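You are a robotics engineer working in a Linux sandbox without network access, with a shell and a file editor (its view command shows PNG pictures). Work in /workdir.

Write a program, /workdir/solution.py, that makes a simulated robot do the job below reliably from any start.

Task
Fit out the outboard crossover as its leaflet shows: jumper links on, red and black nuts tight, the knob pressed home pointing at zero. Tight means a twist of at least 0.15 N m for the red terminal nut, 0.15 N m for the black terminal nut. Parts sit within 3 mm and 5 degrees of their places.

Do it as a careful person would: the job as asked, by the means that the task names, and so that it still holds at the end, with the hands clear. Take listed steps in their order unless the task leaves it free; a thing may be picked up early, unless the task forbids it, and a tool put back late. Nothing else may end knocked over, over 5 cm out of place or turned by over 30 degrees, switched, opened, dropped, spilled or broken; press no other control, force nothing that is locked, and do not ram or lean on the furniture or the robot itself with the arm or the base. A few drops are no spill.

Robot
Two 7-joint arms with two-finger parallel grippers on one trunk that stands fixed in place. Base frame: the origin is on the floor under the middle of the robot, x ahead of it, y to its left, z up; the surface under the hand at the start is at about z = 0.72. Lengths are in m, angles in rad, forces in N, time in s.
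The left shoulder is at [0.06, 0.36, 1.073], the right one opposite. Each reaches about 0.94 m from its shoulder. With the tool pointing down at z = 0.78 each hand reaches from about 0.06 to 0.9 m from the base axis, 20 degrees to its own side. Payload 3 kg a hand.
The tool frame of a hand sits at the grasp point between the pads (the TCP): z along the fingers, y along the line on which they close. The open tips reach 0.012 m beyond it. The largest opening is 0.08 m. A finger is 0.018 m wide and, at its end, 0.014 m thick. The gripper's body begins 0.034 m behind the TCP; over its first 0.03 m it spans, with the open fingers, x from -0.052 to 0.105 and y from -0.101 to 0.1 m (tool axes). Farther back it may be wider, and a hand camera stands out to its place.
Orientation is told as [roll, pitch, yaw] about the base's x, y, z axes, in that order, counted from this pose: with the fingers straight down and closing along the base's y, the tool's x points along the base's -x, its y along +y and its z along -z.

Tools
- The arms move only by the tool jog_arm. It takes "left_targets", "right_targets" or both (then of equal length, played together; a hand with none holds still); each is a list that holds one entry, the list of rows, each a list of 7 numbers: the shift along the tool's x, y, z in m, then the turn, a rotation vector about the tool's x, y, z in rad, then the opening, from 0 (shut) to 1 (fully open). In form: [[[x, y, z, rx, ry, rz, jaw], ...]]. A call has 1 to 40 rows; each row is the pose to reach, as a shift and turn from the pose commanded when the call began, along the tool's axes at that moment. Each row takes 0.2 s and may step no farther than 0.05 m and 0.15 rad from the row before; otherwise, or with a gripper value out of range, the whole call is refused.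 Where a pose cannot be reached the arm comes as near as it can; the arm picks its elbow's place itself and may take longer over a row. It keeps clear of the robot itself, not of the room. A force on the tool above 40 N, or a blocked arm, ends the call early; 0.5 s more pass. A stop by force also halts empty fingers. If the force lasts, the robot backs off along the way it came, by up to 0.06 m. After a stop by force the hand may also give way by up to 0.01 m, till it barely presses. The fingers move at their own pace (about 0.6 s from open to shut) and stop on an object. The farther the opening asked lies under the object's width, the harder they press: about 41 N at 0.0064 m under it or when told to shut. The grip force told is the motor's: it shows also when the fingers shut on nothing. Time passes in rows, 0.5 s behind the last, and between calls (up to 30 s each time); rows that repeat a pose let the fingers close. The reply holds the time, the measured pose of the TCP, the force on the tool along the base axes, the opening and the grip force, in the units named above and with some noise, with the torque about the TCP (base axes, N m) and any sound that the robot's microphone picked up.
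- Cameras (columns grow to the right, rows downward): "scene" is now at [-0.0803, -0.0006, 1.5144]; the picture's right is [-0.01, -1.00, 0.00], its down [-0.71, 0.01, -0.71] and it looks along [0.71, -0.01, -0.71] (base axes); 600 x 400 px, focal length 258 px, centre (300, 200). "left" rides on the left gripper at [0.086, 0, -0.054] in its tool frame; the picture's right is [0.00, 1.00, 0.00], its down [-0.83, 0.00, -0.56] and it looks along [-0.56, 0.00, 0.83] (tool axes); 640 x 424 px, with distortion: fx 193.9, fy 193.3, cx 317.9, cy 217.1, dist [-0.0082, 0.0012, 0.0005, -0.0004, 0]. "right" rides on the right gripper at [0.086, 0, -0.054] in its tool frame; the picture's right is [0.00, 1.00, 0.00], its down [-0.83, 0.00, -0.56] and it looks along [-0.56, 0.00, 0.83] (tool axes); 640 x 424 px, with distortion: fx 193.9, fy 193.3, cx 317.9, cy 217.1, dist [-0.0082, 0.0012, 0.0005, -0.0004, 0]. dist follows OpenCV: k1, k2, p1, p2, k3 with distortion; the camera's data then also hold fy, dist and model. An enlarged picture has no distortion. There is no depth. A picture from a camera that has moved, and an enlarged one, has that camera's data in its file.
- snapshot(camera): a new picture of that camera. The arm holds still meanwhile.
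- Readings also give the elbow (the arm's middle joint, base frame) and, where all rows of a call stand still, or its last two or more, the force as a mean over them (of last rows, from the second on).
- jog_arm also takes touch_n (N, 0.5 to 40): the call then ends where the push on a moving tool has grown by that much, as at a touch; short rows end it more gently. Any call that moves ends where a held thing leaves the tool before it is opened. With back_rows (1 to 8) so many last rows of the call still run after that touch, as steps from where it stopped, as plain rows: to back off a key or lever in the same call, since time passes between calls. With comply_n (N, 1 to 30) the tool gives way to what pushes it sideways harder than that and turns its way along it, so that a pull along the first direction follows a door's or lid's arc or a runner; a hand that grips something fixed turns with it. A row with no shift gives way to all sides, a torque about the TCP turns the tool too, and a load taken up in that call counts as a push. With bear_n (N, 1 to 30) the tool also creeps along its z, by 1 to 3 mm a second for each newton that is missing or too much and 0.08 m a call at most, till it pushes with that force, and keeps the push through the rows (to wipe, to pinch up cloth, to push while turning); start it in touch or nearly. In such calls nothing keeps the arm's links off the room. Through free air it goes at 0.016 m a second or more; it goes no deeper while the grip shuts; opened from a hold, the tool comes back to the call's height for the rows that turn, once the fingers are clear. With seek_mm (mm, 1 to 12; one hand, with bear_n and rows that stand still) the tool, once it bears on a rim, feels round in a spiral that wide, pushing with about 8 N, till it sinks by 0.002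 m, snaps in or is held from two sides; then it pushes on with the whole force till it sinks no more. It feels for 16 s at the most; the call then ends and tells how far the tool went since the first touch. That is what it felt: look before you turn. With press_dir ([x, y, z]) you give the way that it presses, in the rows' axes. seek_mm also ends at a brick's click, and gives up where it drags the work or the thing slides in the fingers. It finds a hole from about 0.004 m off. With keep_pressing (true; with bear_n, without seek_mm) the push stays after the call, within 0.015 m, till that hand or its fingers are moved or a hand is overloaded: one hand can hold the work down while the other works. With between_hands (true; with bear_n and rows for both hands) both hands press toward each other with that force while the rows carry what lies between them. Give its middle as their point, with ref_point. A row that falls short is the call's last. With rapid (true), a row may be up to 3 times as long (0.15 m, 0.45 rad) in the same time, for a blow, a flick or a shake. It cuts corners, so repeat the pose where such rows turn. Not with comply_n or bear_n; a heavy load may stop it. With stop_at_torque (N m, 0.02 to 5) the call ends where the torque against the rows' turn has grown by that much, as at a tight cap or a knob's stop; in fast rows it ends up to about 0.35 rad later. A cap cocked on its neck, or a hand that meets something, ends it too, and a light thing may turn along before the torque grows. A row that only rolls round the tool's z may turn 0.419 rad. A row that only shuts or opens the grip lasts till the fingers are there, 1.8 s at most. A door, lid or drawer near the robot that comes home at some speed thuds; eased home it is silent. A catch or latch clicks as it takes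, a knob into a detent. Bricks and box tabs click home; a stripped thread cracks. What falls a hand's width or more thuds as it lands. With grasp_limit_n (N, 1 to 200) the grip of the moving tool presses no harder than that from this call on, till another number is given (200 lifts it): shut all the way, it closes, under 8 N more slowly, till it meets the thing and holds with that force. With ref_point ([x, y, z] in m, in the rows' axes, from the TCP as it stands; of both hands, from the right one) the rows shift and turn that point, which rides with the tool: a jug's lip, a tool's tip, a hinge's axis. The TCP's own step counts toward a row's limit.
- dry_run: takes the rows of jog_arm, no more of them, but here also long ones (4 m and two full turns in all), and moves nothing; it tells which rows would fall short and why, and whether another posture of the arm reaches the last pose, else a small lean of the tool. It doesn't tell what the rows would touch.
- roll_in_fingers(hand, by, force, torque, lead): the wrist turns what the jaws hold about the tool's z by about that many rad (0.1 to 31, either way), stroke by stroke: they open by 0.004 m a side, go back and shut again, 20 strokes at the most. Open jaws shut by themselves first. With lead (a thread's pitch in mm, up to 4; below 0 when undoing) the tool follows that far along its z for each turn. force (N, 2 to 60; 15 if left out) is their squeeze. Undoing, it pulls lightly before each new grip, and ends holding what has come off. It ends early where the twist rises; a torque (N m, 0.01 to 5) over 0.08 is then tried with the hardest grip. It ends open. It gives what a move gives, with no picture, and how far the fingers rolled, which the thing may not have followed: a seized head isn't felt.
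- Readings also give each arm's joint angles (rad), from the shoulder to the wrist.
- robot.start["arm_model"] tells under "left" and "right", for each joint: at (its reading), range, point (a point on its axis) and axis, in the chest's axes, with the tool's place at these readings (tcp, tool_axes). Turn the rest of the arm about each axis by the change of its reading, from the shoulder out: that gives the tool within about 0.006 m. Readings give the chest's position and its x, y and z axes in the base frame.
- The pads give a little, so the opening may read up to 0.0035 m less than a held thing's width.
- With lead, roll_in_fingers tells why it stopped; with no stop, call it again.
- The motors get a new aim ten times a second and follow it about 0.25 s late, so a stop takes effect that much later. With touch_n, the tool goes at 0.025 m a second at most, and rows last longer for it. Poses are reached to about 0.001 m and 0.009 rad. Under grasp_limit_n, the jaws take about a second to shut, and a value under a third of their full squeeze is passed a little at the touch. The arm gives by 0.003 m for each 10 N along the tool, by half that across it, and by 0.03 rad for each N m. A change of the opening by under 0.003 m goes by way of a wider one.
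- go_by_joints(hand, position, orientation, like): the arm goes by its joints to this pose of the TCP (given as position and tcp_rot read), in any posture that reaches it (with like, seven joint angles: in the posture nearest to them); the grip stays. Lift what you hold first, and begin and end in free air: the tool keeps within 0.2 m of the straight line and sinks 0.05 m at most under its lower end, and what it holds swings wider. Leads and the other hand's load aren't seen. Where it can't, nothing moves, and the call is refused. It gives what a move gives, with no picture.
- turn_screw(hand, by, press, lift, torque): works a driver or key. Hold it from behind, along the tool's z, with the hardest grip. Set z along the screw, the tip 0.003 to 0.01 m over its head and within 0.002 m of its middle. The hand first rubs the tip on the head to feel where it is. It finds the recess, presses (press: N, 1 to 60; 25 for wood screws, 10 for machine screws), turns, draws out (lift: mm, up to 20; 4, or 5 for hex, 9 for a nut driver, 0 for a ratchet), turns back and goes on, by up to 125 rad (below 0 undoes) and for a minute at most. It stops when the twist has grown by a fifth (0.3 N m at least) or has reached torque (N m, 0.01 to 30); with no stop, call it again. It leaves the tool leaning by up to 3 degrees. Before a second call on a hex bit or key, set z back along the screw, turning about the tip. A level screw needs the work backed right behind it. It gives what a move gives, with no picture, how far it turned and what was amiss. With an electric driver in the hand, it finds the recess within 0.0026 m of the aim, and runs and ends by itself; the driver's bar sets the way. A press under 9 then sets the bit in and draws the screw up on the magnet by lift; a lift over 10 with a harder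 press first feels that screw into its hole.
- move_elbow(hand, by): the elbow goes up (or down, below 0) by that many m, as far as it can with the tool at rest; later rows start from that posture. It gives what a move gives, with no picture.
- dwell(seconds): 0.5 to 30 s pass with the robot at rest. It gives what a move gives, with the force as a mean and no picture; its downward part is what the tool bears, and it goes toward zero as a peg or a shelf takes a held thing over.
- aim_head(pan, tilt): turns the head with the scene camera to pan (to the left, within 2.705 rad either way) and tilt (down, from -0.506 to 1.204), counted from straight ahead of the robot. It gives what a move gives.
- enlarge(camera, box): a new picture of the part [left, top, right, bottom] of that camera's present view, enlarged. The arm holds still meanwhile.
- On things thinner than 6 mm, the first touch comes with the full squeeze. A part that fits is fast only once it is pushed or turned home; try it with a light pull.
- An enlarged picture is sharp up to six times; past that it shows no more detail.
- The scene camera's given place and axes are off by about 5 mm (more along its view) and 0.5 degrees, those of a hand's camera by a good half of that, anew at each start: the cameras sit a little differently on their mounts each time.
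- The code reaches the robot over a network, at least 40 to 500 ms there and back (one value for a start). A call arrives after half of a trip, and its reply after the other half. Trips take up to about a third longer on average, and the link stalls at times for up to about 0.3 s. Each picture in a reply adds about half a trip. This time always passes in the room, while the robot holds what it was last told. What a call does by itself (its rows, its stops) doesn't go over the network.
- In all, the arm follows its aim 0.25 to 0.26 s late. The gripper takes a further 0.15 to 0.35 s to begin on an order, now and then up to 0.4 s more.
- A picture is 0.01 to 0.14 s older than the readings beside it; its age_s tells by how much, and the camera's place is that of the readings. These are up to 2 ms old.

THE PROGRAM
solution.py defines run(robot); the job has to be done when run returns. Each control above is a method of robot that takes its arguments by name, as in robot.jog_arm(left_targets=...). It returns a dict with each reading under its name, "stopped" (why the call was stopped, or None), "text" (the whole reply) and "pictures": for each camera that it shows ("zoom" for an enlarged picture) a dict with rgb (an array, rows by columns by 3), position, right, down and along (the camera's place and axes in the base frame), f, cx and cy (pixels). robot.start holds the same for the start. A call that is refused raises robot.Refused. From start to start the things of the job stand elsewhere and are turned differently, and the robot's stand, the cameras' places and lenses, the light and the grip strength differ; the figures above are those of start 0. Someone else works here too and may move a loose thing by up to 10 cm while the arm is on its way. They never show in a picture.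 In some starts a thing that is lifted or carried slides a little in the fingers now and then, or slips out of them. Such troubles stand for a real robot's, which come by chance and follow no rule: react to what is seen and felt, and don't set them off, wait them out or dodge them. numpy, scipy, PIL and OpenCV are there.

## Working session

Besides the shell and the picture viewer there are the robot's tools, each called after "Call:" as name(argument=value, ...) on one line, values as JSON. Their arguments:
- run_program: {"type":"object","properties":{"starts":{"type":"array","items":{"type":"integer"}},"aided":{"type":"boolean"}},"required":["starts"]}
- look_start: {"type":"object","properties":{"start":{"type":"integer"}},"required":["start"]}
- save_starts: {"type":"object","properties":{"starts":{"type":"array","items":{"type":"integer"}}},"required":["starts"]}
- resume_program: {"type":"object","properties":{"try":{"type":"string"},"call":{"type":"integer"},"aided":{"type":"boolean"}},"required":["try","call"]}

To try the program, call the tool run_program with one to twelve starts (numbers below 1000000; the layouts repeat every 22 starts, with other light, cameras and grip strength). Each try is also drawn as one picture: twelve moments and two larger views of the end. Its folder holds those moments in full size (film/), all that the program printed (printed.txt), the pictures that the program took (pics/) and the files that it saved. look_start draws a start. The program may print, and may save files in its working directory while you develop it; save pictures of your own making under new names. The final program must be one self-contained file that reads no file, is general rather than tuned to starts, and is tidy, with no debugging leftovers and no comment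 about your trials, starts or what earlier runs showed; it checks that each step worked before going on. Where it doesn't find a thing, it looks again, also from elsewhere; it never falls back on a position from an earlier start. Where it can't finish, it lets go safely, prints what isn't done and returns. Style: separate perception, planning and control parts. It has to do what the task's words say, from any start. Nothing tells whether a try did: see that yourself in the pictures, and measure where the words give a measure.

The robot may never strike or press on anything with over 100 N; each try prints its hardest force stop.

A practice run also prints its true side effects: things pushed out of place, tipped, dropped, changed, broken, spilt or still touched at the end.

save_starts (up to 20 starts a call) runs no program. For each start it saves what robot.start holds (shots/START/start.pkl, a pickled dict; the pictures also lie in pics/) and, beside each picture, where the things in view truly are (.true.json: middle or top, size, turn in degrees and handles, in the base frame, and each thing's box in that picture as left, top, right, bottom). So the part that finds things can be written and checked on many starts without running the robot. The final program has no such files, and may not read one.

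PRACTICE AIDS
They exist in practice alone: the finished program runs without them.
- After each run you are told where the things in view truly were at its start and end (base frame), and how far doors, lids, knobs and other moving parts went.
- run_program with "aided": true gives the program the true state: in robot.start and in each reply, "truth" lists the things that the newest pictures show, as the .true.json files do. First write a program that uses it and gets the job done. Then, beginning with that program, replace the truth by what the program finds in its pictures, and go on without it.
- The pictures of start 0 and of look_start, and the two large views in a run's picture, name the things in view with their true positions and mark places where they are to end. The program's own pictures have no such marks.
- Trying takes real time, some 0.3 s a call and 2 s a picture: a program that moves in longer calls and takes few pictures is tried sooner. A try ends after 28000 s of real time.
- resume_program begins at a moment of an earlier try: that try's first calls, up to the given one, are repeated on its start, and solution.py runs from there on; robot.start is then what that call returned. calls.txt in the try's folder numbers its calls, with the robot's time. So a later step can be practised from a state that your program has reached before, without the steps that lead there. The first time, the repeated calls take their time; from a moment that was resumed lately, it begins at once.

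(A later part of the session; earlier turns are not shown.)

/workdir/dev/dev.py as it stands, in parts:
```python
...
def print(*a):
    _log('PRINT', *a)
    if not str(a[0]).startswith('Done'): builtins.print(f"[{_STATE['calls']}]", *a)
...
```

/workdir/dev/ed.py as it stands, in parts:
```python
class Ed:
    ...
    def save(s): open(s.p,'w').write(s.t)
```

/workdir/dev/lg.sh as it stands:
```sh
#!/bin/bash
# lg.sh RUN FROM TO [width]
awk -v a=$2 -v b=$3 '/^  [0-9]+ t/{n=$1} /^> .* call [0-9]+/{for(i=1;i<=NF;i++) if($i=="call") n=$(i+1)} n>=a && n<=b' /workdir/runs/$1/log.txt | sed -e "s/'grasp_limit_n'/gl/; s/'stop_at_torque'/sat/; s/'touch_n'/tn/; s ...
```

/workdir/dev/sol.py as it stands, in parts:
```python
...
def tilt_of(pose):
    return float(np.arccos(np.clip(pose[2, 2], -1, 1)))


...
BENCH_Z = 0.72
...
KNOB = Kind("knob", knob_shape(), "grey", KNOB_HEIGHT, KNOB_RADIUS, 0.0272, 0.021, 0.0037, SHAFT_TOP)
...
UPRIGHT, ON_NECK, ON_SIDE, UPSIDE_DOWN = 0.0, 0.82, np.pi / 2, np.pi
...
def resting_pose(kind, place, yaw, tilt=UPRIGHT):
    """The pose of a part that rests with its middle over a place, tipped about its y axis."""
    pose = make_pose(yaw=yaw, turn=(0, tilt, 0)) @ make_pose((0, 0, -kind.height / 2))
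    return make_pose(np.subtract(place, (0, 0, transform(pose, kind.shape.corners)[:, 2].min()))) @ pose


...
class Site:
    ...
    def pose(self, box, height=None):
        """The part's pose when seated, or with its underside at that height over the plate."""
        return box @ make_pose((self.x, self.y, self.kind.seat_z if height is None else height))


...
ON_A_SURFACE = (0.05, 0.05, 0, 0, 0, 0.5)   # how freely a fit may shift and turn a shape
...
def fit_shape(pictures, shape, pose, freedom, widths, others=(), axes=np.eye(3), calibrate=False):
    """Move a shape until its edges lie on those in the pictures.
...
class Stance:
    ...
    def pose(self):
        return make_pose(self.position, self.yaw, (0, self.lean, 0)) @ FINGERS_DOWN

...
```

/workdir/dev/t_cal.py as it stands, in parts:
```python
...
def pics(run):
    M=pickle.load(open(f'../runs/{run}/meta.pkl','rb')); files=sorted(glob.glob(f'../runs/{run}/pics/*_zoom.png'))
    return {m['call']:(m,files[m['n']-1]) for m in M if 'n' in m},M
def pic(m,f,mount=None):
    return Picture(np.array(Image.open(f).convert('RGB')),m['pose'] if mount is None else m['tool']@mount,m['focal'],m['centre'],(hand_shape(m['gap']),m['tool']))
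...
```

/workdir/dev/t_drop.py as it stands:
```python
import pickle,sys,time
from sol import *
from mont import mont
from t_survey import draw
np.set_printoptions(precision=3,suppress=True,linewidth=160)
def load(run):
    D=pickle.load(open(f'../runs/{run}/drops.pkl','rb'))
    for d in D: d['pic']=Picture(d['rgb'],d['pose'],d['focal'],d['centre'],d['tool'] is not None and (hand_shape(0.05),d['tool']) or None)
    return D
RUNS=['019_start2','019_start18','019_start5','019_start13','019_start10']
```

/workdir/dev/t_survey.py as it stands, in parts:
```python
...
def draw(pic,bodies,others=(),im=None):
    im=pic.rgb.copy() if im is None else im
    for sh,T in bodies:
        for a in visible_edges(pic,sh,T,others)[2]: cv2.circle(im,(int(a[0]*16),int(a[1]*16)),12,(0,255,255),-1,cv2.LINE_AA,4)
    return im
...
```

```bash
cd /workdir/dev; ./lg.sh 020_start0 300 345 150; echo ...; ./lg.sh 020_start0 480 560 190
```

```text
 300 t639 r n1 p[656.2 146.8 806.3] y0.99 l0.00 q0.2 gap32.3 g0 F[0.5, -0.2, -0.2] T-0.02 
 301 t641 r n1 p[656.3 146.8 806.5] y0.99 l0.00 q0.2 gap42.4 g0 F[-0.3, 0.0, 0.4] T0.02 
 302 t643 r n4 p[656.4 147.2 837.4] y0.99 l0.00 q0.2 gap42.4 g0 F[-0.4, -0.2, -0.7] T0.03 
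> inspect ['right', 'the red LOW nut'] call 302 real 405
 303 t644 r n3 p[656.1 145.6 847.4] y0.99 l0.00 q0.2 gap42.4 g0 F[0.1, 0.4, 0.3] T-0.01 
 fit box pic305 s0.93 n218 [719.1 107.6 778. ] yaw -54.7 tilt 0.0
 fit nut pic307 s0.94 n117 [656.1 146.4 786.1] yaw -54.7 tilt 0.1
 = measure_on_site [-68. -29. 8.1] yaw -0.0 tilt 0.1
PRINT Done: the red LOW nut.
 = plan_action right black nut the black LOW nut goal None at [ 0.6554 -0.0735 0.743 ] y0.47 l0 w0.0233 play0.016
> examine ['right', 'black nut'] call 307 real 408
 308 t652 r n8 p[656.5 -72.6 839.9] y0.47 l0.00 q0.1 gap79.3 g0 F[0.1, 0.6, 0.0] T-0.01 
 = measure_part 1 views black nut s0.98 mid [651.7 -75.7 730. ] yaw -0 tilt 0
 = plan_action right black nut the black LOW nut goal None at [ 0.6517 -0.0757 0.743 ] y0.52 l0 w0.0233 play0.016
> pick_up ['right', 'black nut'] call 310 real 411
 311 t658 r n5 p[651.6 -75.8 773.3] y0.52 l0.00 q0.1 gap39.6 g0 F[0.3, 0.0, 0.5] T-0.03 
 312 t661 r n9 {tn: 5.0} p[652.2 -75.9 742.9] y0.52 l0.00 q0.1 gap39.6 g0 F[0.3, -1.0, 0.3] T-0.02 
 313 t662 r n2 p[652.2 -76. 742.9] y0.52 l0.00 q0.1 gap39.6 g0 F[-0.3, 0.8, 0.1] T0.01 
 314 t664 r n1 {gl: 200} p[652.2 -75.9 742.9] y0.52 l0.00 q0.1 gap22.7 g41 F[-0.3, -0.8, -0.5] T-0.04 
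> put_on ['right', 'the black LOW nut'] call 314 real 414
> line_up ['right', 'the black LOW nut'] call 314 real 414
 315 t667 r n23 p[666.9 -11.1 795.8] y1.06 l0.00 q0.2 gap0.1 g32 F[0.5, -0.4, 1.5] T-0.01 STOP 10 the held thing left the tool 
PRINT Trying again: the black nut slipped out of the fingers.
> recover [] call 315 real 415
 316 t668 r n1 p[666.8 -11.5 795.6] y1.06 l0.00 q0.2 gap10.0 g0 F[0.3, 0.3, 0.1] T-0.02 
 317 t670 r n3 p[666.2 -12.2 836.9] y1.06 l0.00 q0.2 gap10.0 g0 F[-0.6, 0.2, -0.1] T0.0 
> survey [] call 317 real 416
 318 t672 r n8 p[ 665.8 -10.4 1065.5] y1.06 l0.00 q0.2 gap10.0 g0 F[-1.1, -0.3, 0.1] T0.0 
 319 t676 r n0 GO p[ 380. -330.5 1129.6] y-0.00 l-0.00 q0.0 gap10.0 g0 F[0.2, 0.0, 0.1] T0.0 
> read_scene [] call 324 real 420
 fit box picS s0.55 n218 [719.8 107.7 778. ] yaw 124.6 tilt 0.0
 fit box picS s0.66 n266 [719.9 107.7 778. ] yaw -55.4 tilt 0.0
 = read_scene box [719.9 107.7 778. ] yaw -55.4 tilt 0.0 leaflet [977.1 28.2 720. ] yaw -14.0 tilt 0.0 black[ 0.815 -0.055] black[ 0.661 -0.046] grey[
 = plan_action right black nut the black LOW nut goal None at [ 0.6611 -0.0458 0.743 ] y0.48 l0 w0.0233 play0.016
> examine ['right', 'black nut'] call 324 real 421
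 325 t683 r n0 GO p[ 661. -45.7 1065.2] y0.48 l0.00 q0.0 gap10.0 g0 F[0.4, 0.7, -0.6] T0.01 
 326 t687 r n8 p[662.7 -45.3 839.5] y0.48 l-0.00 q-0.0 gap80.1 g0 F[-0.8, -0.8, 0.1] T0.01 
 = measure_part 1 views black nut s0.95 mid [654.9 -47.8 730. ] yaw -0 tilt 0
 = plan_action right black nut the black LOW nut goal None at [ 0.6549 -0.0478 0.743 ] y0.52 l0 w0.0233 play0.016
> pick_up ['right', 'black nut'] call 328 real 425
 329 t692 r n5 p[654.4 -47.4 773.2] y0.52 l-0.00 q0.0 gap39.7 g0 F[-0.7, -0.3, 0.7] T-0.04 
 330 t695 r n9 {tn: 5.0} p[655.1 -48.3 742.4] y0.52 l-0.00 q0.0 gap39.7 g0 F[-0.8, -0.2, 0.9] T0.02 
 331 t696 r n2 p[655. -48.3 742.5] y0.52 l-0.00 q0.0 gap39.7 g0 F[1.4, 0.1, -0.3] T0.0 
 332 t698 r n1 {gl: 200} p[655. -48.3 742.6] y0.52 l-0.00 q0.0 gap22.9 g42 F[-0.9, 0.0, 0.1] T-0.02 
> put_on ['right', 'the black LOW nut'] call 332 real 428
> line_up ['right', 'the black LOW nut'] call 332 real 428
 333 t703 r n21 p[693.4 96.2 834. ] y1.91 l0.00 q0.3 gap22.9 g41 F[-1.5, 0.6, -0.4] T-0.04 
 fit box pic335 s0.89 n243 [718.6 107.2 778. ] yaw -54.7 tilt 0.0
 fit nut pic337 s0.98 n98 [693.5 96.2 811.2] yaw 79.3 tilt 0.1
 = measure_held [ 0. -0.1 22.8] yaw 30.0 tilt 0.1 from [ 0. 0. 23.] yaw 30.0 tilt 0.0
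 338 t709 r n3 p[691.4 95.5 824.7] y1.92 l-0.00 q0.3 gap22.9 g42 F[0.2, 0.4, -0.7] T0.0 
 339 t711 r n11 {tn: 5.0} p[691.2 95.2 816.2] y1.92 l0.00 q0.3 gap22.9 g41 F[0.5, -0.6, 0.3] T0.01 STOP 6 the force on the tool changed by as much as 
> make_fast ['right', 'the black LOW nut'] call 339 real 435
> screw_on ['right', 'the black LOW nut'] call 339 real 435
 340 t714 r n10 {sat: 0.1} p[691.3 95.3 815.7] y-1.18 l0.00 q-0.2 gap22.9 g40 F[-0.7, 0.5, -0.6] T0.03 
 341 t716 r n1 p[691.2 95.2 815.6] y-1.19 l0.00 q-0.2 gap32.1 g0 F[0.1, -0.3, 0.0] T0.02 
 342 t720 r n16 p[691.2 95.6 814.9] y4.01 l-0.00 q0.6 gap32.1 g0 F[-0.5, 0.6, -0.6] T0.0 
 343 t722 r n1 {gl: 14} p[691.5 95.5 815.2] y4.01 l0.00 q0.6 gap23.8 g11 F[0.2, -0.3, 0.7] T0.02 
 344 t726 r n15 {sat: 0.1} p[691.1 95.5 814. ] y-1.19 l-0.00 q-0.2 gap23.8 g11 F[-0.1, 0.6, -0.6] T-0.05 
 345 t727 r n1 p[691.1 95.4 814. ] y-1.19 l-0.00 q-0.2 gap32.6 g0 F[0.4, -0.1, 0.8] T-0.02 
...
 480 t1036 l n1 p[738.1 128. 806.3] y-2.61 l0.00 q0.4 gap42.7 g0 F[-0.2, 0.8, -0.1] T0.02 
 481 t1038 l n4 p[738.2 128.7 836.9] y-2.61 l0.00 q0.4 gap42.7 g0 F[0.6, 0.0, -0.4] T-0.01 
> inspect ['left', 'the black HIGH nut'] call 481 real 613
 482 t1040 l n0 GO p[738.2 127.6 838.3] y-2.62 l-0.00 q-0.0 gap42.7 g0 F[-0.2, 0.1, -0.4] T0.01 
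 483 t1041 l n3 p[738.6 128.9 847.6] y-2.61 l0.00 q-0.0 gap42.7 g0 F[0.4, -0.9, 0.6] T0.01 
 fit box pic485 s0.89 n231 [718.6 107.3 778. ] yaw -54.9 tilt 0.0
 fit nut pic487 s0.90 n113 [738.9 128.8 786. ] yaw -54.9 tilt 0.3
 = measure_on_site [-5.9 29. 8. ] yaw 0.0 tilt 0.3
PRINT Done: the black HIGH nut.
 = plan_action left knob the knob goal None at [0.5976 0.2489 0.741 ] y-0.42 l0 w0.0272 play0.016
> examine ['left', 'knob'] call 487 real 617
 488 t1051 l n19 p[598.3 249.4 837.9] y-0.42 l-0.00 q-0.5 gap79.5 g0 F[0.3, -1.1, 0.1] T0.02 
 = measure_part 1 views knob s0.91 mid [592.2 248. 729.6] yaw 66 tilt 0
 = plan_action left knob the knob goal None at [0.5922 0.248 0.741 ] y-0.41 l0 w0.0272 play0.016
> pick_up ['left', 'knob'] call 490 real 621
 491 t1056 l n0 GO p[597.5 248.4 837.5] y-0.41 l0.00 q0.0 gap79.5 g0 F[-0.7, 0.1, -0.6] T-0.01 
 492 t1058 l n5 p[592.8 247. 770.7] y-0.41 l-0.00 q0.0 gap43.2 g0 F[0.1, 0.2, 1.0] T-0.01 
 493 t1061 l n9 {tn: 5.0} p[592.7 248.7 740.3] y-0.41 l-0.00 q0.0 gap43.2 g0 F[-0.5, 0.3, 0.0] T0.01 
 494 t1062 l n2 p[592.7 248.7 740.4] y-0.41 l-0.00 q0.0 gap43.2 g0 F[-0.3, 0.1, 0.0] T0.0 
 495 t1064 l n2 p[592.7 248.7 740.4] y-0.41 l-0.00 q0.0 gap43.2 g0 F[0.5, 1.1, -0.6] T0.01 
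 496 t1065 l n2 p[591.8 247.8 741.5] y-0.41 l-0.00 q0.0 gap43.2 g0 F[-0.2, 0.0, -0.4] T-0.02 
 497 t1067 l n1 {gl: 200} p[591.8 247.8 741.4] y-0.41 l-0.00 q0.0 gap27.1 g40 F[-0.3, 0.6, 0.0] T0.03 
> put_on ['left', 'the knob'] call 497 real 625
> line_up ['left', 'the knob'] call 497 real 625
 498 t1071 l n31 p[648.3 178.6 838.4] y-1.17 l0.00 q0.2 gap0.2 g32 F[1.0, 0.2, -0.5] T0.03 STOP 13 the held thing left the tool 
PRINT Trying again: the knob slipped out of the fingers.
> recover [] call 498 real 627
> survey [] call 498 real 627
 499 t1073 l n8 p[ 647.3 178.6 1065.6] y-1.17 l0.00 q0.2 gap0.2 g32 F[0.0, -0.3, -0.1] T0.01 
 500 t1076 l n0 GO p[ 379.5 330.3 1130.4] y-0.00 l-0.00 q0.0 gap0.2 g32 F[-0.7, -0.2, -0.7] T0.03 
> read_scene [] call 505 real 632
 fit box picS s0.59 n198 [719.7 107.4 778. ] yaw 124.7 tilt 0.0
 fit box picS s0.69 n234 [719.8 107.5 778. ] yaw -55.4 tilt 0.0
 = read_scene box [719.8 107.5 778. ] yaw -55.4 tilt 0.0 leaflet [977.1 28.2 720. ] yaw -14.0 tilt 0.0 grey[0.586 0.153]
 = plan_action left knob None goal (array([0.5703, 0.1379, 0.7409]), np.float64(-0.17), -0.15) at [0.5853 0.1529 0.7409] y-0.17 l-0.15 w0.0272 play0.016
> examine ['left', 'knob'] call 505 real 633
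 506 t1083 l n0 GO p[ 585.8 152.6 1065.1] y-0.38 l-0.00 q0.0 gap0.2 g32 F[0.1, 0.0, -0.2] T-0.03 
 507 t1086 l n8 p[584.6 153.6 838.9] y-0.38 l-0.00 q0.0 gap80.0 g0 F[-0.1, -0.7, -1.1] T0.01 
 = measure_part 1 views knob s0.95 mid [581.2 150.1 729.6] yaw -0 tilt 180
 510 t1092 l n6 p[585.2 153.6 838.1] y-1.98 l-0.00 q0.3 gap80.0 g0 F[1.3, 0.5, 0.0] T0.03 
 = measure_part 2 views knob s0.95 mid [581.1 150.2 729.6] yaw -0 tilt 180
 = plan_action left knob None goal (array([0.5936, 0.3008, 0.7414]), np.float64(-0.26), np.float64(0.75)) at [0.5786 0.1508 0.7377] y-0.26 l-0.45 w0.0272 play0.016
> move_part ['left', ''] call 512 real 644
> pick_up ['left', 'knob'] call 512 real 644
 513 t1103 l n22 p[565.5 154.1 764.2] y-0.26 l-0.45 q-0.2 gap42.7 g0 F[-1.2, -0.3, 0.4] T0.02 
 514 t1106 l n9 {tn: 5.0} p[578.2 151.4 737.9] y-0.26 l-0.45 q-0.2 gap42.7 g0 F[0.2, 0.3, -0.6] T0.0 
 515 t1107 l n2 p[578.2 151.4 738. ] y-0.26 l-0.45 q-0.2 gap42.7 g0 F[0.0, -0.3, 0.4] T-0.01 
 516 t1109 l n1 {gl: 200} p[578.1 151.3 738.3] y-0.26 l-0.45 q-0.2 gap25.4 g40 F[-0.1, 0.0, 2.2] T-0.02 
> set_down ['left', ''] call 516 real 648
 517 t1114 l n21 p[593.6 301.1 753.8] y-0.26 l0.75 q0.0 gap25.2 g41 F[0.3, -0.1, -0.3] T-0.01 
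 518 t1116 l n5 {tn: 3} p[593.2 300.8 743.9] y-0.26 l0.75 q0.0 gap25.2 g41 F[-0.1, 0.1, -0.8] T-0.01 STOP 4 the force on the tool changed by as much as was asked; the commanded pose now lies
 519 t1118 l n1 p[593.2 300.8 743.9] y-0.26 l0.75 q0.0 gap35.5 g0 F[-0.3, 0.2, -0.1] T0.04 
 520 t1119 l n3 p[613.1 294.5 765.5] y-0.26 l0.75 q0.0 gap35.5 g0 F[0.2, 0.1, 0.3] T-0.02 
 = plan_action left knob None goal (array([0.5828, 0.3037, 0.7402]), np.float64(-0.26), np.float64(0.75)) at [0.5828 0.3037 0.7394] y-0.26 l-0.45 w0.0272 play0.016
> examine ['left', 'knob'] call 520 real 654
 521 t1122 l n11 p[587.3 301.7 839.1] y-0.11 l0.00 q0.0 gap79.5 g0 F[0.7, 0.6, 0.7] T0.01 
 = measure_part 1 views knob s0.64 mid [595.4 300.2 734. ] yaw 165 tilt 90
 524 t1128 l n7 p[587.5 302. 838.9] y-1.72 l0.00 q0.3 gap79.5 g0 F[0.5, -0.3, 0.2] T0.01 
 = measure_part 2 views knob s0.47 mid [596.5 300. 734. ] yaw -13 tilt 90
PRINT Trying again: the knob is not where it was seen.
> recover [] call 526 real 661
> survey [] call 526 real 661
 527 t1134 l n0 GO p[586.7 302.2 837.7] y-1.70 l-0.00 q0.0 gap79.5 g0 F[0.3, 0.0, 0.0] T-0.03 
 528 t1136 l n8 p[ 586.3 303. 1065.1] y-1.70 l-0.00 q0.0 gap79.5 g0 F[-0.2, 0.6, 0.0] T-0.01 
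 529 t1140 l n0 GO p[ 379.3 329.9 1129.6] y0.00 l-0.00 q0.0 gap79.5 g0 F[-0.8, 0.1, 0.0] T0.0 
> read_scene [] call 534 real 668
 fit box picS s0.60 n200 [719.7 107.5 778. ] yaw 124.7 tilt 0.0
 fit box picS s0.69 n232 [719.8 107.5 778. ] yaw -55.3 tilt 0.0
 = read_scene box [719.8 107.5 778. ] yaw -55.3 tilt 0.0 leaflet [977.1 28.2 720. ] yaw -14.0 tilt 0.0 grey[0.607 0.299]
 = plan_action left knob the knob goal None at [0.6073 0.2988 0.741 ] y-0.18 l0 w0.0272 play0.016
> examine ['left', 'knob'] call 534 real 670
 535 t1147 l n0 GO p[ 607.5 298.3 1065. ] y-0.17 l0.00 q-0.0 gap79.5 g0 F[-0.2, -0.6, -0.1] T0.0 
 536 t1150 l n8 p[606.8 296.3 836.1] y-0.17 l0.00 q-0.0 gap79.5 g0 F[-0.6, 0.2, -0.7] T0.0 
 537 t1151 l n2 p[606.8 296.3 836.2] y-0.17 l0.00 q-0.0 gap79.5 g0 F[0.2, -0.1, 0.7] T-0.02 
 538 t1152 l n2 p[607.4 299.3 838.9] y-0.18 l0.00 q0.0 gap79.5 g0 F[0.4, -0.7, -0.8] T0.01 
 = measure_part 1 views knob s0.60 mid [595.8 299.9 734. ] yaw 164 tilt 90
 541 t1158 l n6 p[608.1 300.7 839. ] y-1.78 l0.00 q0.3 gap79.5 g0 F[-0.2, -0.6, 0.4] T-0.01 
 = measure_part 2 views knob s0.60 mid [596.4 299.9 734. ] yaw -14 tilt 90
 = plan_action left knob None goal (array([0.6009, 0.2989, 0.7402]), np.float64(-3.38), np.float64(0.75)) at [0.6009 0.2989 0.7394] y-3.38 l-0.45 w0.0272 play0.016
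> move_part ['left', ''] call 543 real 679
> pick_up ['left', 'knob'] call 543 real 679
 544 t1168 l n21 p[613.9 297.4 768. ] y-3.38 l-0.45 q0.5 gap43.7 g0 F[-0.3, 1.4, -0.3] T0.04 
 545 t1171 l n9 {tn: 5.0} p[601.3 301.2 740.2] y-3.38 l-0.45 q0.5 gap43.7 g0 F[0.4, -0.9, 0.5] T0.02 
 546 t1172 l n2 p[601.3 301.2 740.4] y-3.38 l-0.45 q0.5 gap43.7 g0 F[-0.5, 0.0, 0.3] T0.01 
 547 t1174 l n2 p[601.3 301.1 740.4] y-3.38 l-0.45 q0.5 gap43.7 g0 F[0.2, -0.1, -0.5] T0.03 
 548 t1175 l n2 p[600.2 299. 739.6] y-3.38 l-0.45 q0.5 gap43.7 g0 F[-0.6, -0.4, -0.2] T0.01 
 549 t1177 l n1 {gl: 200} p[600.2 299.2 739.4] y-3.38 l-0.45 q0.5 gap26.2 g41 F[0.5, 0.0, 0.0] T-0.01 
> set_down ['left', ''] call 549 real 684
 550 t1181 l n13 p[600.6 299.5 752.5] y-3.38 l0.75 q1.0 gap26.2 g41 F[0.5, 0.7, -1.1] T-0.02 
 551 t1183 l n5 {tn: 3} p[600.5 298. 740.3] y-3.39 l0.75 q1.0 gap26.2 g41 F[0.6, -0.1, 0.0] T0.01 STOP 5 the force on the tool changed by as much as was asked; the commanded pose now lies on
 552 t1185 l n1 p[600.5 298.1 740.3] y-3.38 l0.75 q1.0 gap36.0 g0 F[-0.1, 0.1, -0.7] T-0.03 
 553 t1186 l n3 p[581.4 302.5 762.9] y-3.38 l0.75 q1.0 gap36.0 g0 F[0.0, 0.2, -0.3] T0.01 
 = plan_action left knob the knob goal None at [0.6041 0.2981 0.741 ] y-0.24 l0 w0.0272 play0.016
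> examine ['left', 'knob'] call 553 real 688
 554 t1194 l n34 p[604.4 298.5 838.1] y-0.24 l-0.00 q0.8 gap79.9 g0 F[-0.3, 0.0, 0.1] T0.03 
 = measure_part 1 views knob s0.90 mid [599.4 298.4 729.6] yaw -0 tilt 180
 557 t1200 l n0 GO p[604. 298.2 837.7] y-0.24 l0.00 q0.0 gap79.9 g0 F[-0.5, 0.4, 0.3] T0.02 
 558 t1202 l n6 p[604.5 298.1 837.7] y-1.84 l-0.00 q0.3 gap79.9 g0 F[0.3, -0.2, 0.4] T0.02 
 = measure_part 2 views knob s0.93 mid [599.6 298.4 729.6] yaw -0 tilt 180
 = plan_action left knob None goal (array([0.582 , 0.2984, 0.7415]), np.float64(0.0), np.float64(0.75)) at [0.597 0.2984 0.7377] y0.00 l-0.45 w0.0272 play0.016
> move_part ['left', ''] call 560 real 699
> pick_up ['left', 'knob'] call 560 real 699
```

View /workdir/runs/020_start0/film.png

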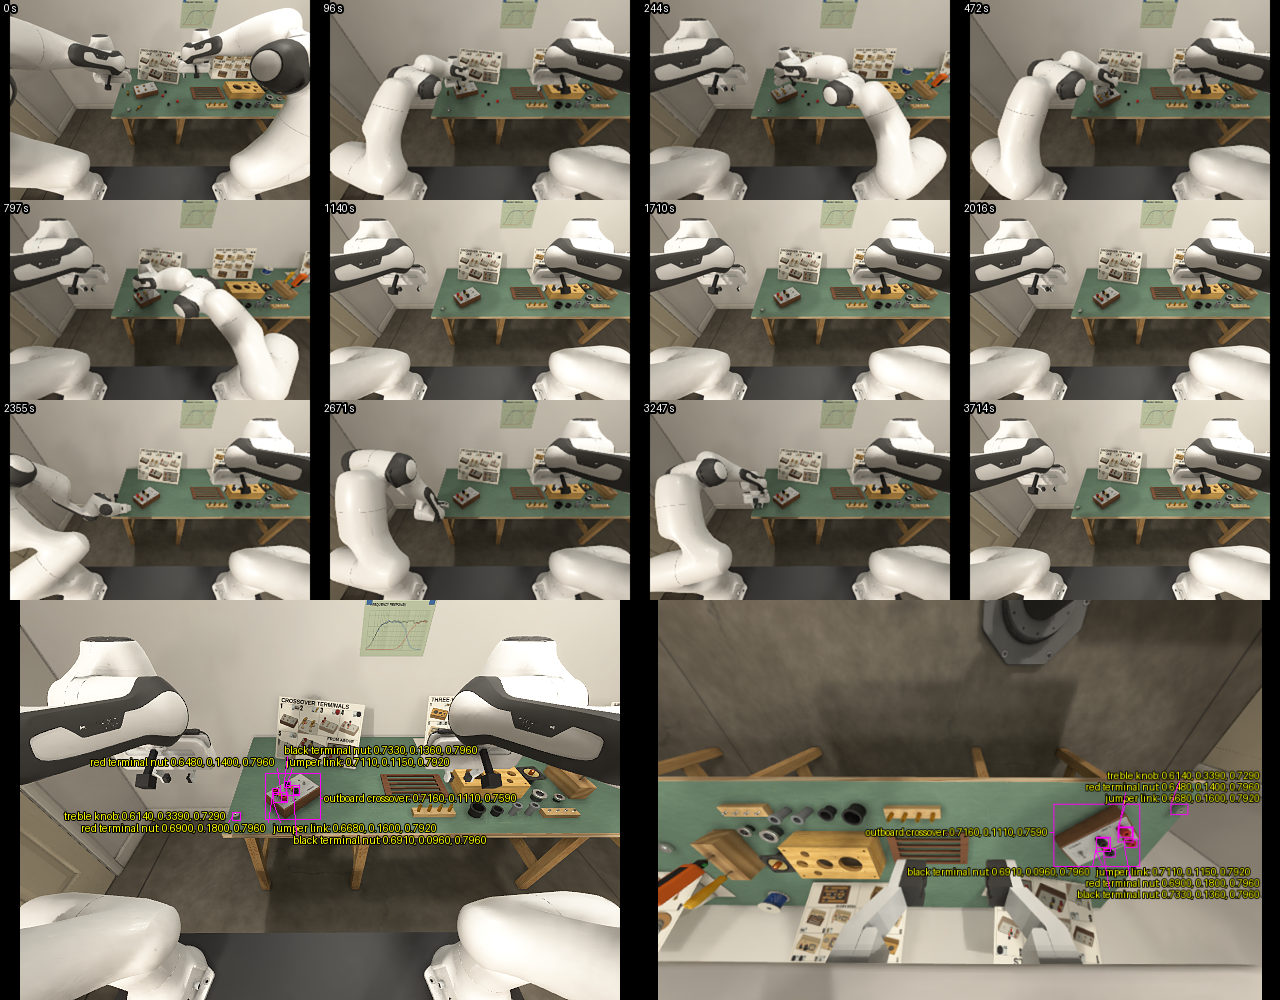

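```bash
cd /workdir/dev; grep -E "measure_part|PRINT|plan_action" ../runs/020_start0/log.txt | sed -n '45,150p' | cut -c1-175 | sed 's/np.float64//g; s/array//' | grep -v plan_action | head -70; cat > /tmp/k.py <<'E'
import sys; sys.path.insert(0,'/workdir/dev')
from t_cal import *
P,M=pics('020_start0')
ims=[]
for c in (509,523,526,540,543,556):
    p=pic(*P[c]); ims.append(p.rgb)
Image.fromarray(np.vstack([np.hstack(ims[i:i+2]) for i in (0,2,4)])).save('/tmp/o.png')
E
python3 /tmp/k.py
```

```text
    = measure_part 1 views black nut s0.87 mid [719.4 -55.  730. ] yaw -0 tilt 0
PRINT Done: the black HIGH nut.
    = measure_part 1 views knob s0.91 mid [592.2 248.  729.6] yaw 66 tilt 0
PRINT Trying again: the knob slipped out of the fingers.
    = measure_part 1 views knob s0.95 mid [581.2 150.1 729.6] yaw -0 tilt 180
    = measure_part 2 views knob s0.95 mid [581.1 150.2 729.6] yaw -0 tilt 180
    = measure_part 1 views knob s0.64 mid [595.4 300.2 734. ] yaw 165 tilt 90
    = measure_part 2 views knob s0.47 mid [596.5 300.  734. ] yaw -13 tilt 90
PRINT Trying again: the knob is not where it was seen.
    = measure_part 1 views knob s0.60 mid [595.8 299.9 734. ] yaw 164 tilt 90
    = measure_part 2 views knob s0.60 mid [596.4 299.9 734. ] yaw -14 tilt 90
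    = measure_part 1 views knob s0.90 mid [599.4 298.4 729.6] yaw -0 tilt 180
    = measure_part 2 views knob s0.93 mid [599.6 298.4 729.6] yaw -0 tilt 180
    = measure_part 1 views knob s0.58 mid [582.7 295.5 734. ] yaw -180 tilt 90
    = measure_part 2 views knob s0.56 mid [583.8 295.6 734. ] yaw 1 tilt 90
    = measure_part 1 views knob s0.95 mid [584.9 296.2 729.6] yaw -0 tilt 180
    = measure_part 2 views knob s0.92 mid [584.8 296.2 729.6] yaw -0 tilt 180
    = measure_part 1 views knob s0.59 mid [583.2 296.6 734. ] yaw -179 tilt 90
    = measure_part 2 views knob s0.57 mid [584.3 296.6 734. ] yaw 2 tilt 90
    = measure_part 1 views knob s0.92 mid [586.  297.3 729.6] yaw -0 tilt 180
    = measure_part 2 views knob s0.92 mid [586.  297.3 729.6] yaw -0 tilt 180
    = measure_part 1 views knob s0.61 mid [582.8 297.  734. ] yaw -180 tilt 90
    = measure_part 2 views knob s0.56 mid [583.9 297.1 734. ] yaw 1 tilt 90
    = measure_part 1 views knob s0.95 mid [584.3 297.2 729.6] yaw -0 tilt 180
    = measure_part 2 views knob s0.95 mid [584.2 297.2 729.6] yaw -0 tilt 180
    = measure_part 1 views knob s0.62 mid [582.8 297.1 734. ] yaw 179 tilt 90
    = measure_part 2 views knob s0.55 mid [584.  297.1 734. ] yaw 1 tilt 90
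    = measure_part 1 views knob s0.97 mid [582.9 296.2 729.6] yaw -0 tilt 180
    = measure_part 2 views knob s0.94 mid [582.9 296.2 729.6] yaw -0 tilt 180
    = measure_part 1 views knob s0.56 mid [583.4 295.5 734. ] yaw 179 tilt 90
    = measure_part 2 views knob s0.54 mid [584.6 295.8 734. ] yaw 2 tilt 90
    = measure_part 1 views knob s0.95 mid [585.4 297.  729.6] yaw -0 tilt 180
    = measure_part 2 views knob s0.84 mid [585.4 297.1 729.6] yaw -0 tilt 180
    = measure_part 1 views knob s0.59 mid [585.9 297.1 734. ] yaw -180 tilt 90
    = measure_part 2 views knob s0.57 mid [587.1 297.2 734. ] yaw 1 tilt 90
    = measure_part 1 views knob s0.93 mid [587.3 299.1 729.6] yaw -0 tilt 180
    = measure_part 2 views knob s0.94 mid [587.3 299.1 729.6] yaw -0 tilt 180
    = measure_part 1 views knob s0.57 mid [584.  299.3 734. ] yaw -179 tilt 90
    = measure_part 2 views knob s0.46 mid [585.2 299.3 734. ] yaw 1 tilt 90
PRINT Trying again: the knob is not where it was seen.
    = measure_part 1 views black nut s0.78 mid [657.5 147.5 789.7] yaw -74 tilt 90
    = measure_part 2 views black nut s0.69 mid [658.8 147.6 789.7] yaw 104 tilt 90
PRINT Trying again: the fingers stopped at 24 mm instead of 20 mm.
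    = measure_part 1 views black nut s0.93 mid [661.2 151.4 788. ] yaw -0 tilt 180
    = measure_part 2 views black nut s0.66 mid [662.4 151.  789.7] yaw -147 tilt 90
PRINT Trying again: the left hand did not arrive: stopped in row 18 (left hand): the force on the tool passed its limit at 40 N (the readings are from after the stop); the com
PRINT While clearing the left hand: the black nut slipped out of the fingers.
    = measure_part 1 views knob s0.65 mid [668.6 157.2 792. ] yaw -47 tilt 90
    = measure_part 2 views black nut s0.64 mid [654.  144.7 790.6] yaw -170 tilt 47
PRINT Trying again: no knob is to be had.
    = measure_part 1 views knob s0.62 mid [584.2 299.3 734. ] yaw -180 tilt 90
    = measure_part 2 views knob s0.52 mid [585.1 299.3 734. ] yaw 0 tilt 90
    = measure_part 1 views knob s0.97 mid [587.6 300.3 729.6] yaw -0 tilt 180
    = measure_part 2 views knob s0.95 mid [587.6 300.2 729.6] yaw -0 tilt 180
    = measure_part 1 views knob s0.56 mid [587.1 315.  734. ] yaw -0 tilt 90
    = measure_part 2 views knob s0.55 mid [587.4 315.5 734. ] yaw 3 tilt 90
PRINT Trying again: the knob slipped out of the fingers.
    = measure_part 1 views knob s0.94 mid [577.4 314.4 729.6] yaw -0 tilt 180
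```

View /tmp/o.png

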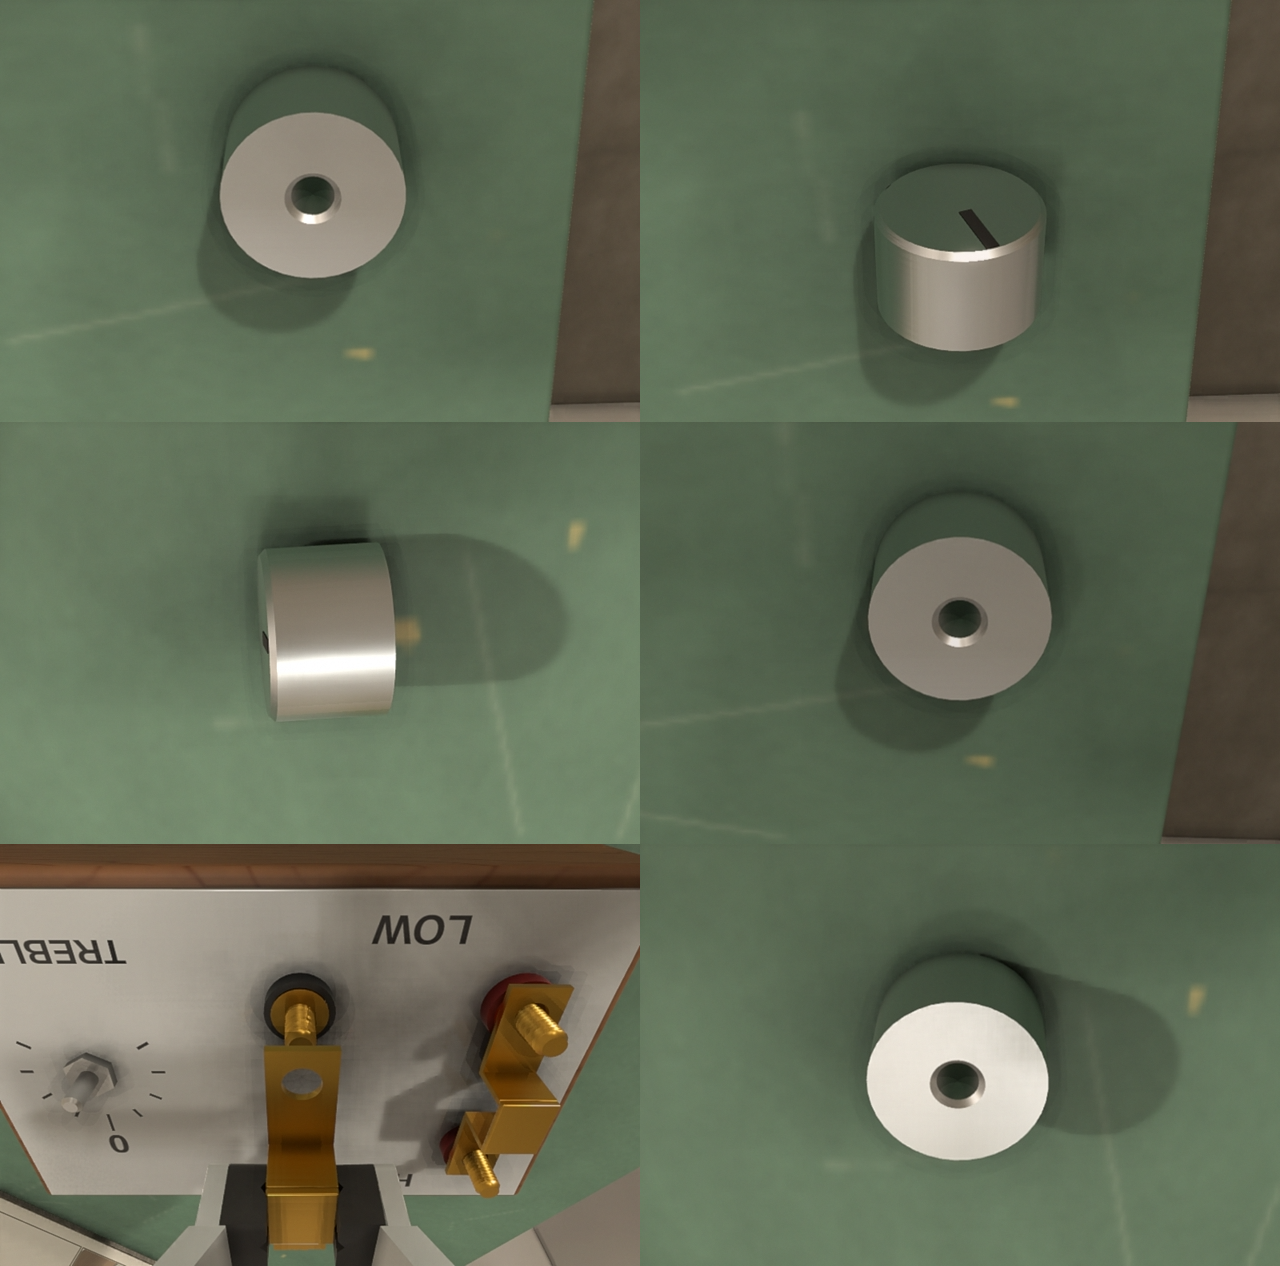

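```bash
cd /workdir/dev; sed -i "s#files=sorted(glob.glob(f'../runs/{run}/pics/\*_zoom.png'))#files=sorted(glob.glob(f'../runs/{run}/pics/*_zoom.png'),key=lambda f:int(os.path.basename(f).split('_')[0]))#" t_cal.py; cat > /tmp/k.py <<'E'
import sys; sys.path.insert(0,'/workdir/dev')
from t_cal import *
P,M=pics('020_start0')
print(len(glob.glob('../runs/020_start0/pics/*_zoom.png')), max(m['n'] for m in M if 'n' in m))
ims=[]
ps=[pic(*P[c]) for c in (523,526)]
for yaw in (165,-15):
    f=fit_shape(ps,KNOB.shape,resting_pose(KNOB,(0.596,0.300,BENCH_Z),np.radians(yaw),ON_SIDE),ON_A_SURFACE,(0.002,0.0015,0.001,0.0007,0.0005))
    print(f.shown,f.found,f.support,f.pose[:3,3])
    ims.append(np.hstack([draw(p,[(KNOB.shape,f.pose)]) for p in ps]))
f=fit_shape(ps,KNOB.shape,resting_pose(KNOB,(0.596,0.300,BENCH_Z),np.radians(165),ON_SIDE),(0.01,0.01,0.01,0.1,0.1,0.5),(0.002,0.0015,0.001,0.0007,0.0005))
print(f.shown,f.found,f.support,f.pose[:3,3],np.degrees(tilt_of(f.pose)))
ims.append(np.hstack([draw(p,[(KNOB.shape,f.pose)]) for p in ps]))
Image.fromarray(np.vstack(ims)).save('/tmp/o.png')
E
python3 /tmp/k.py
```

```text
240 240
255 111 0.43529411764705883 [0.605 0.298 0.734]
284 129 0.45422535211267606 [0.587 0.302 0.734]
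255 199 0.7803921568627451 [0.605 0.298 0.733] 86.12705256430004
```

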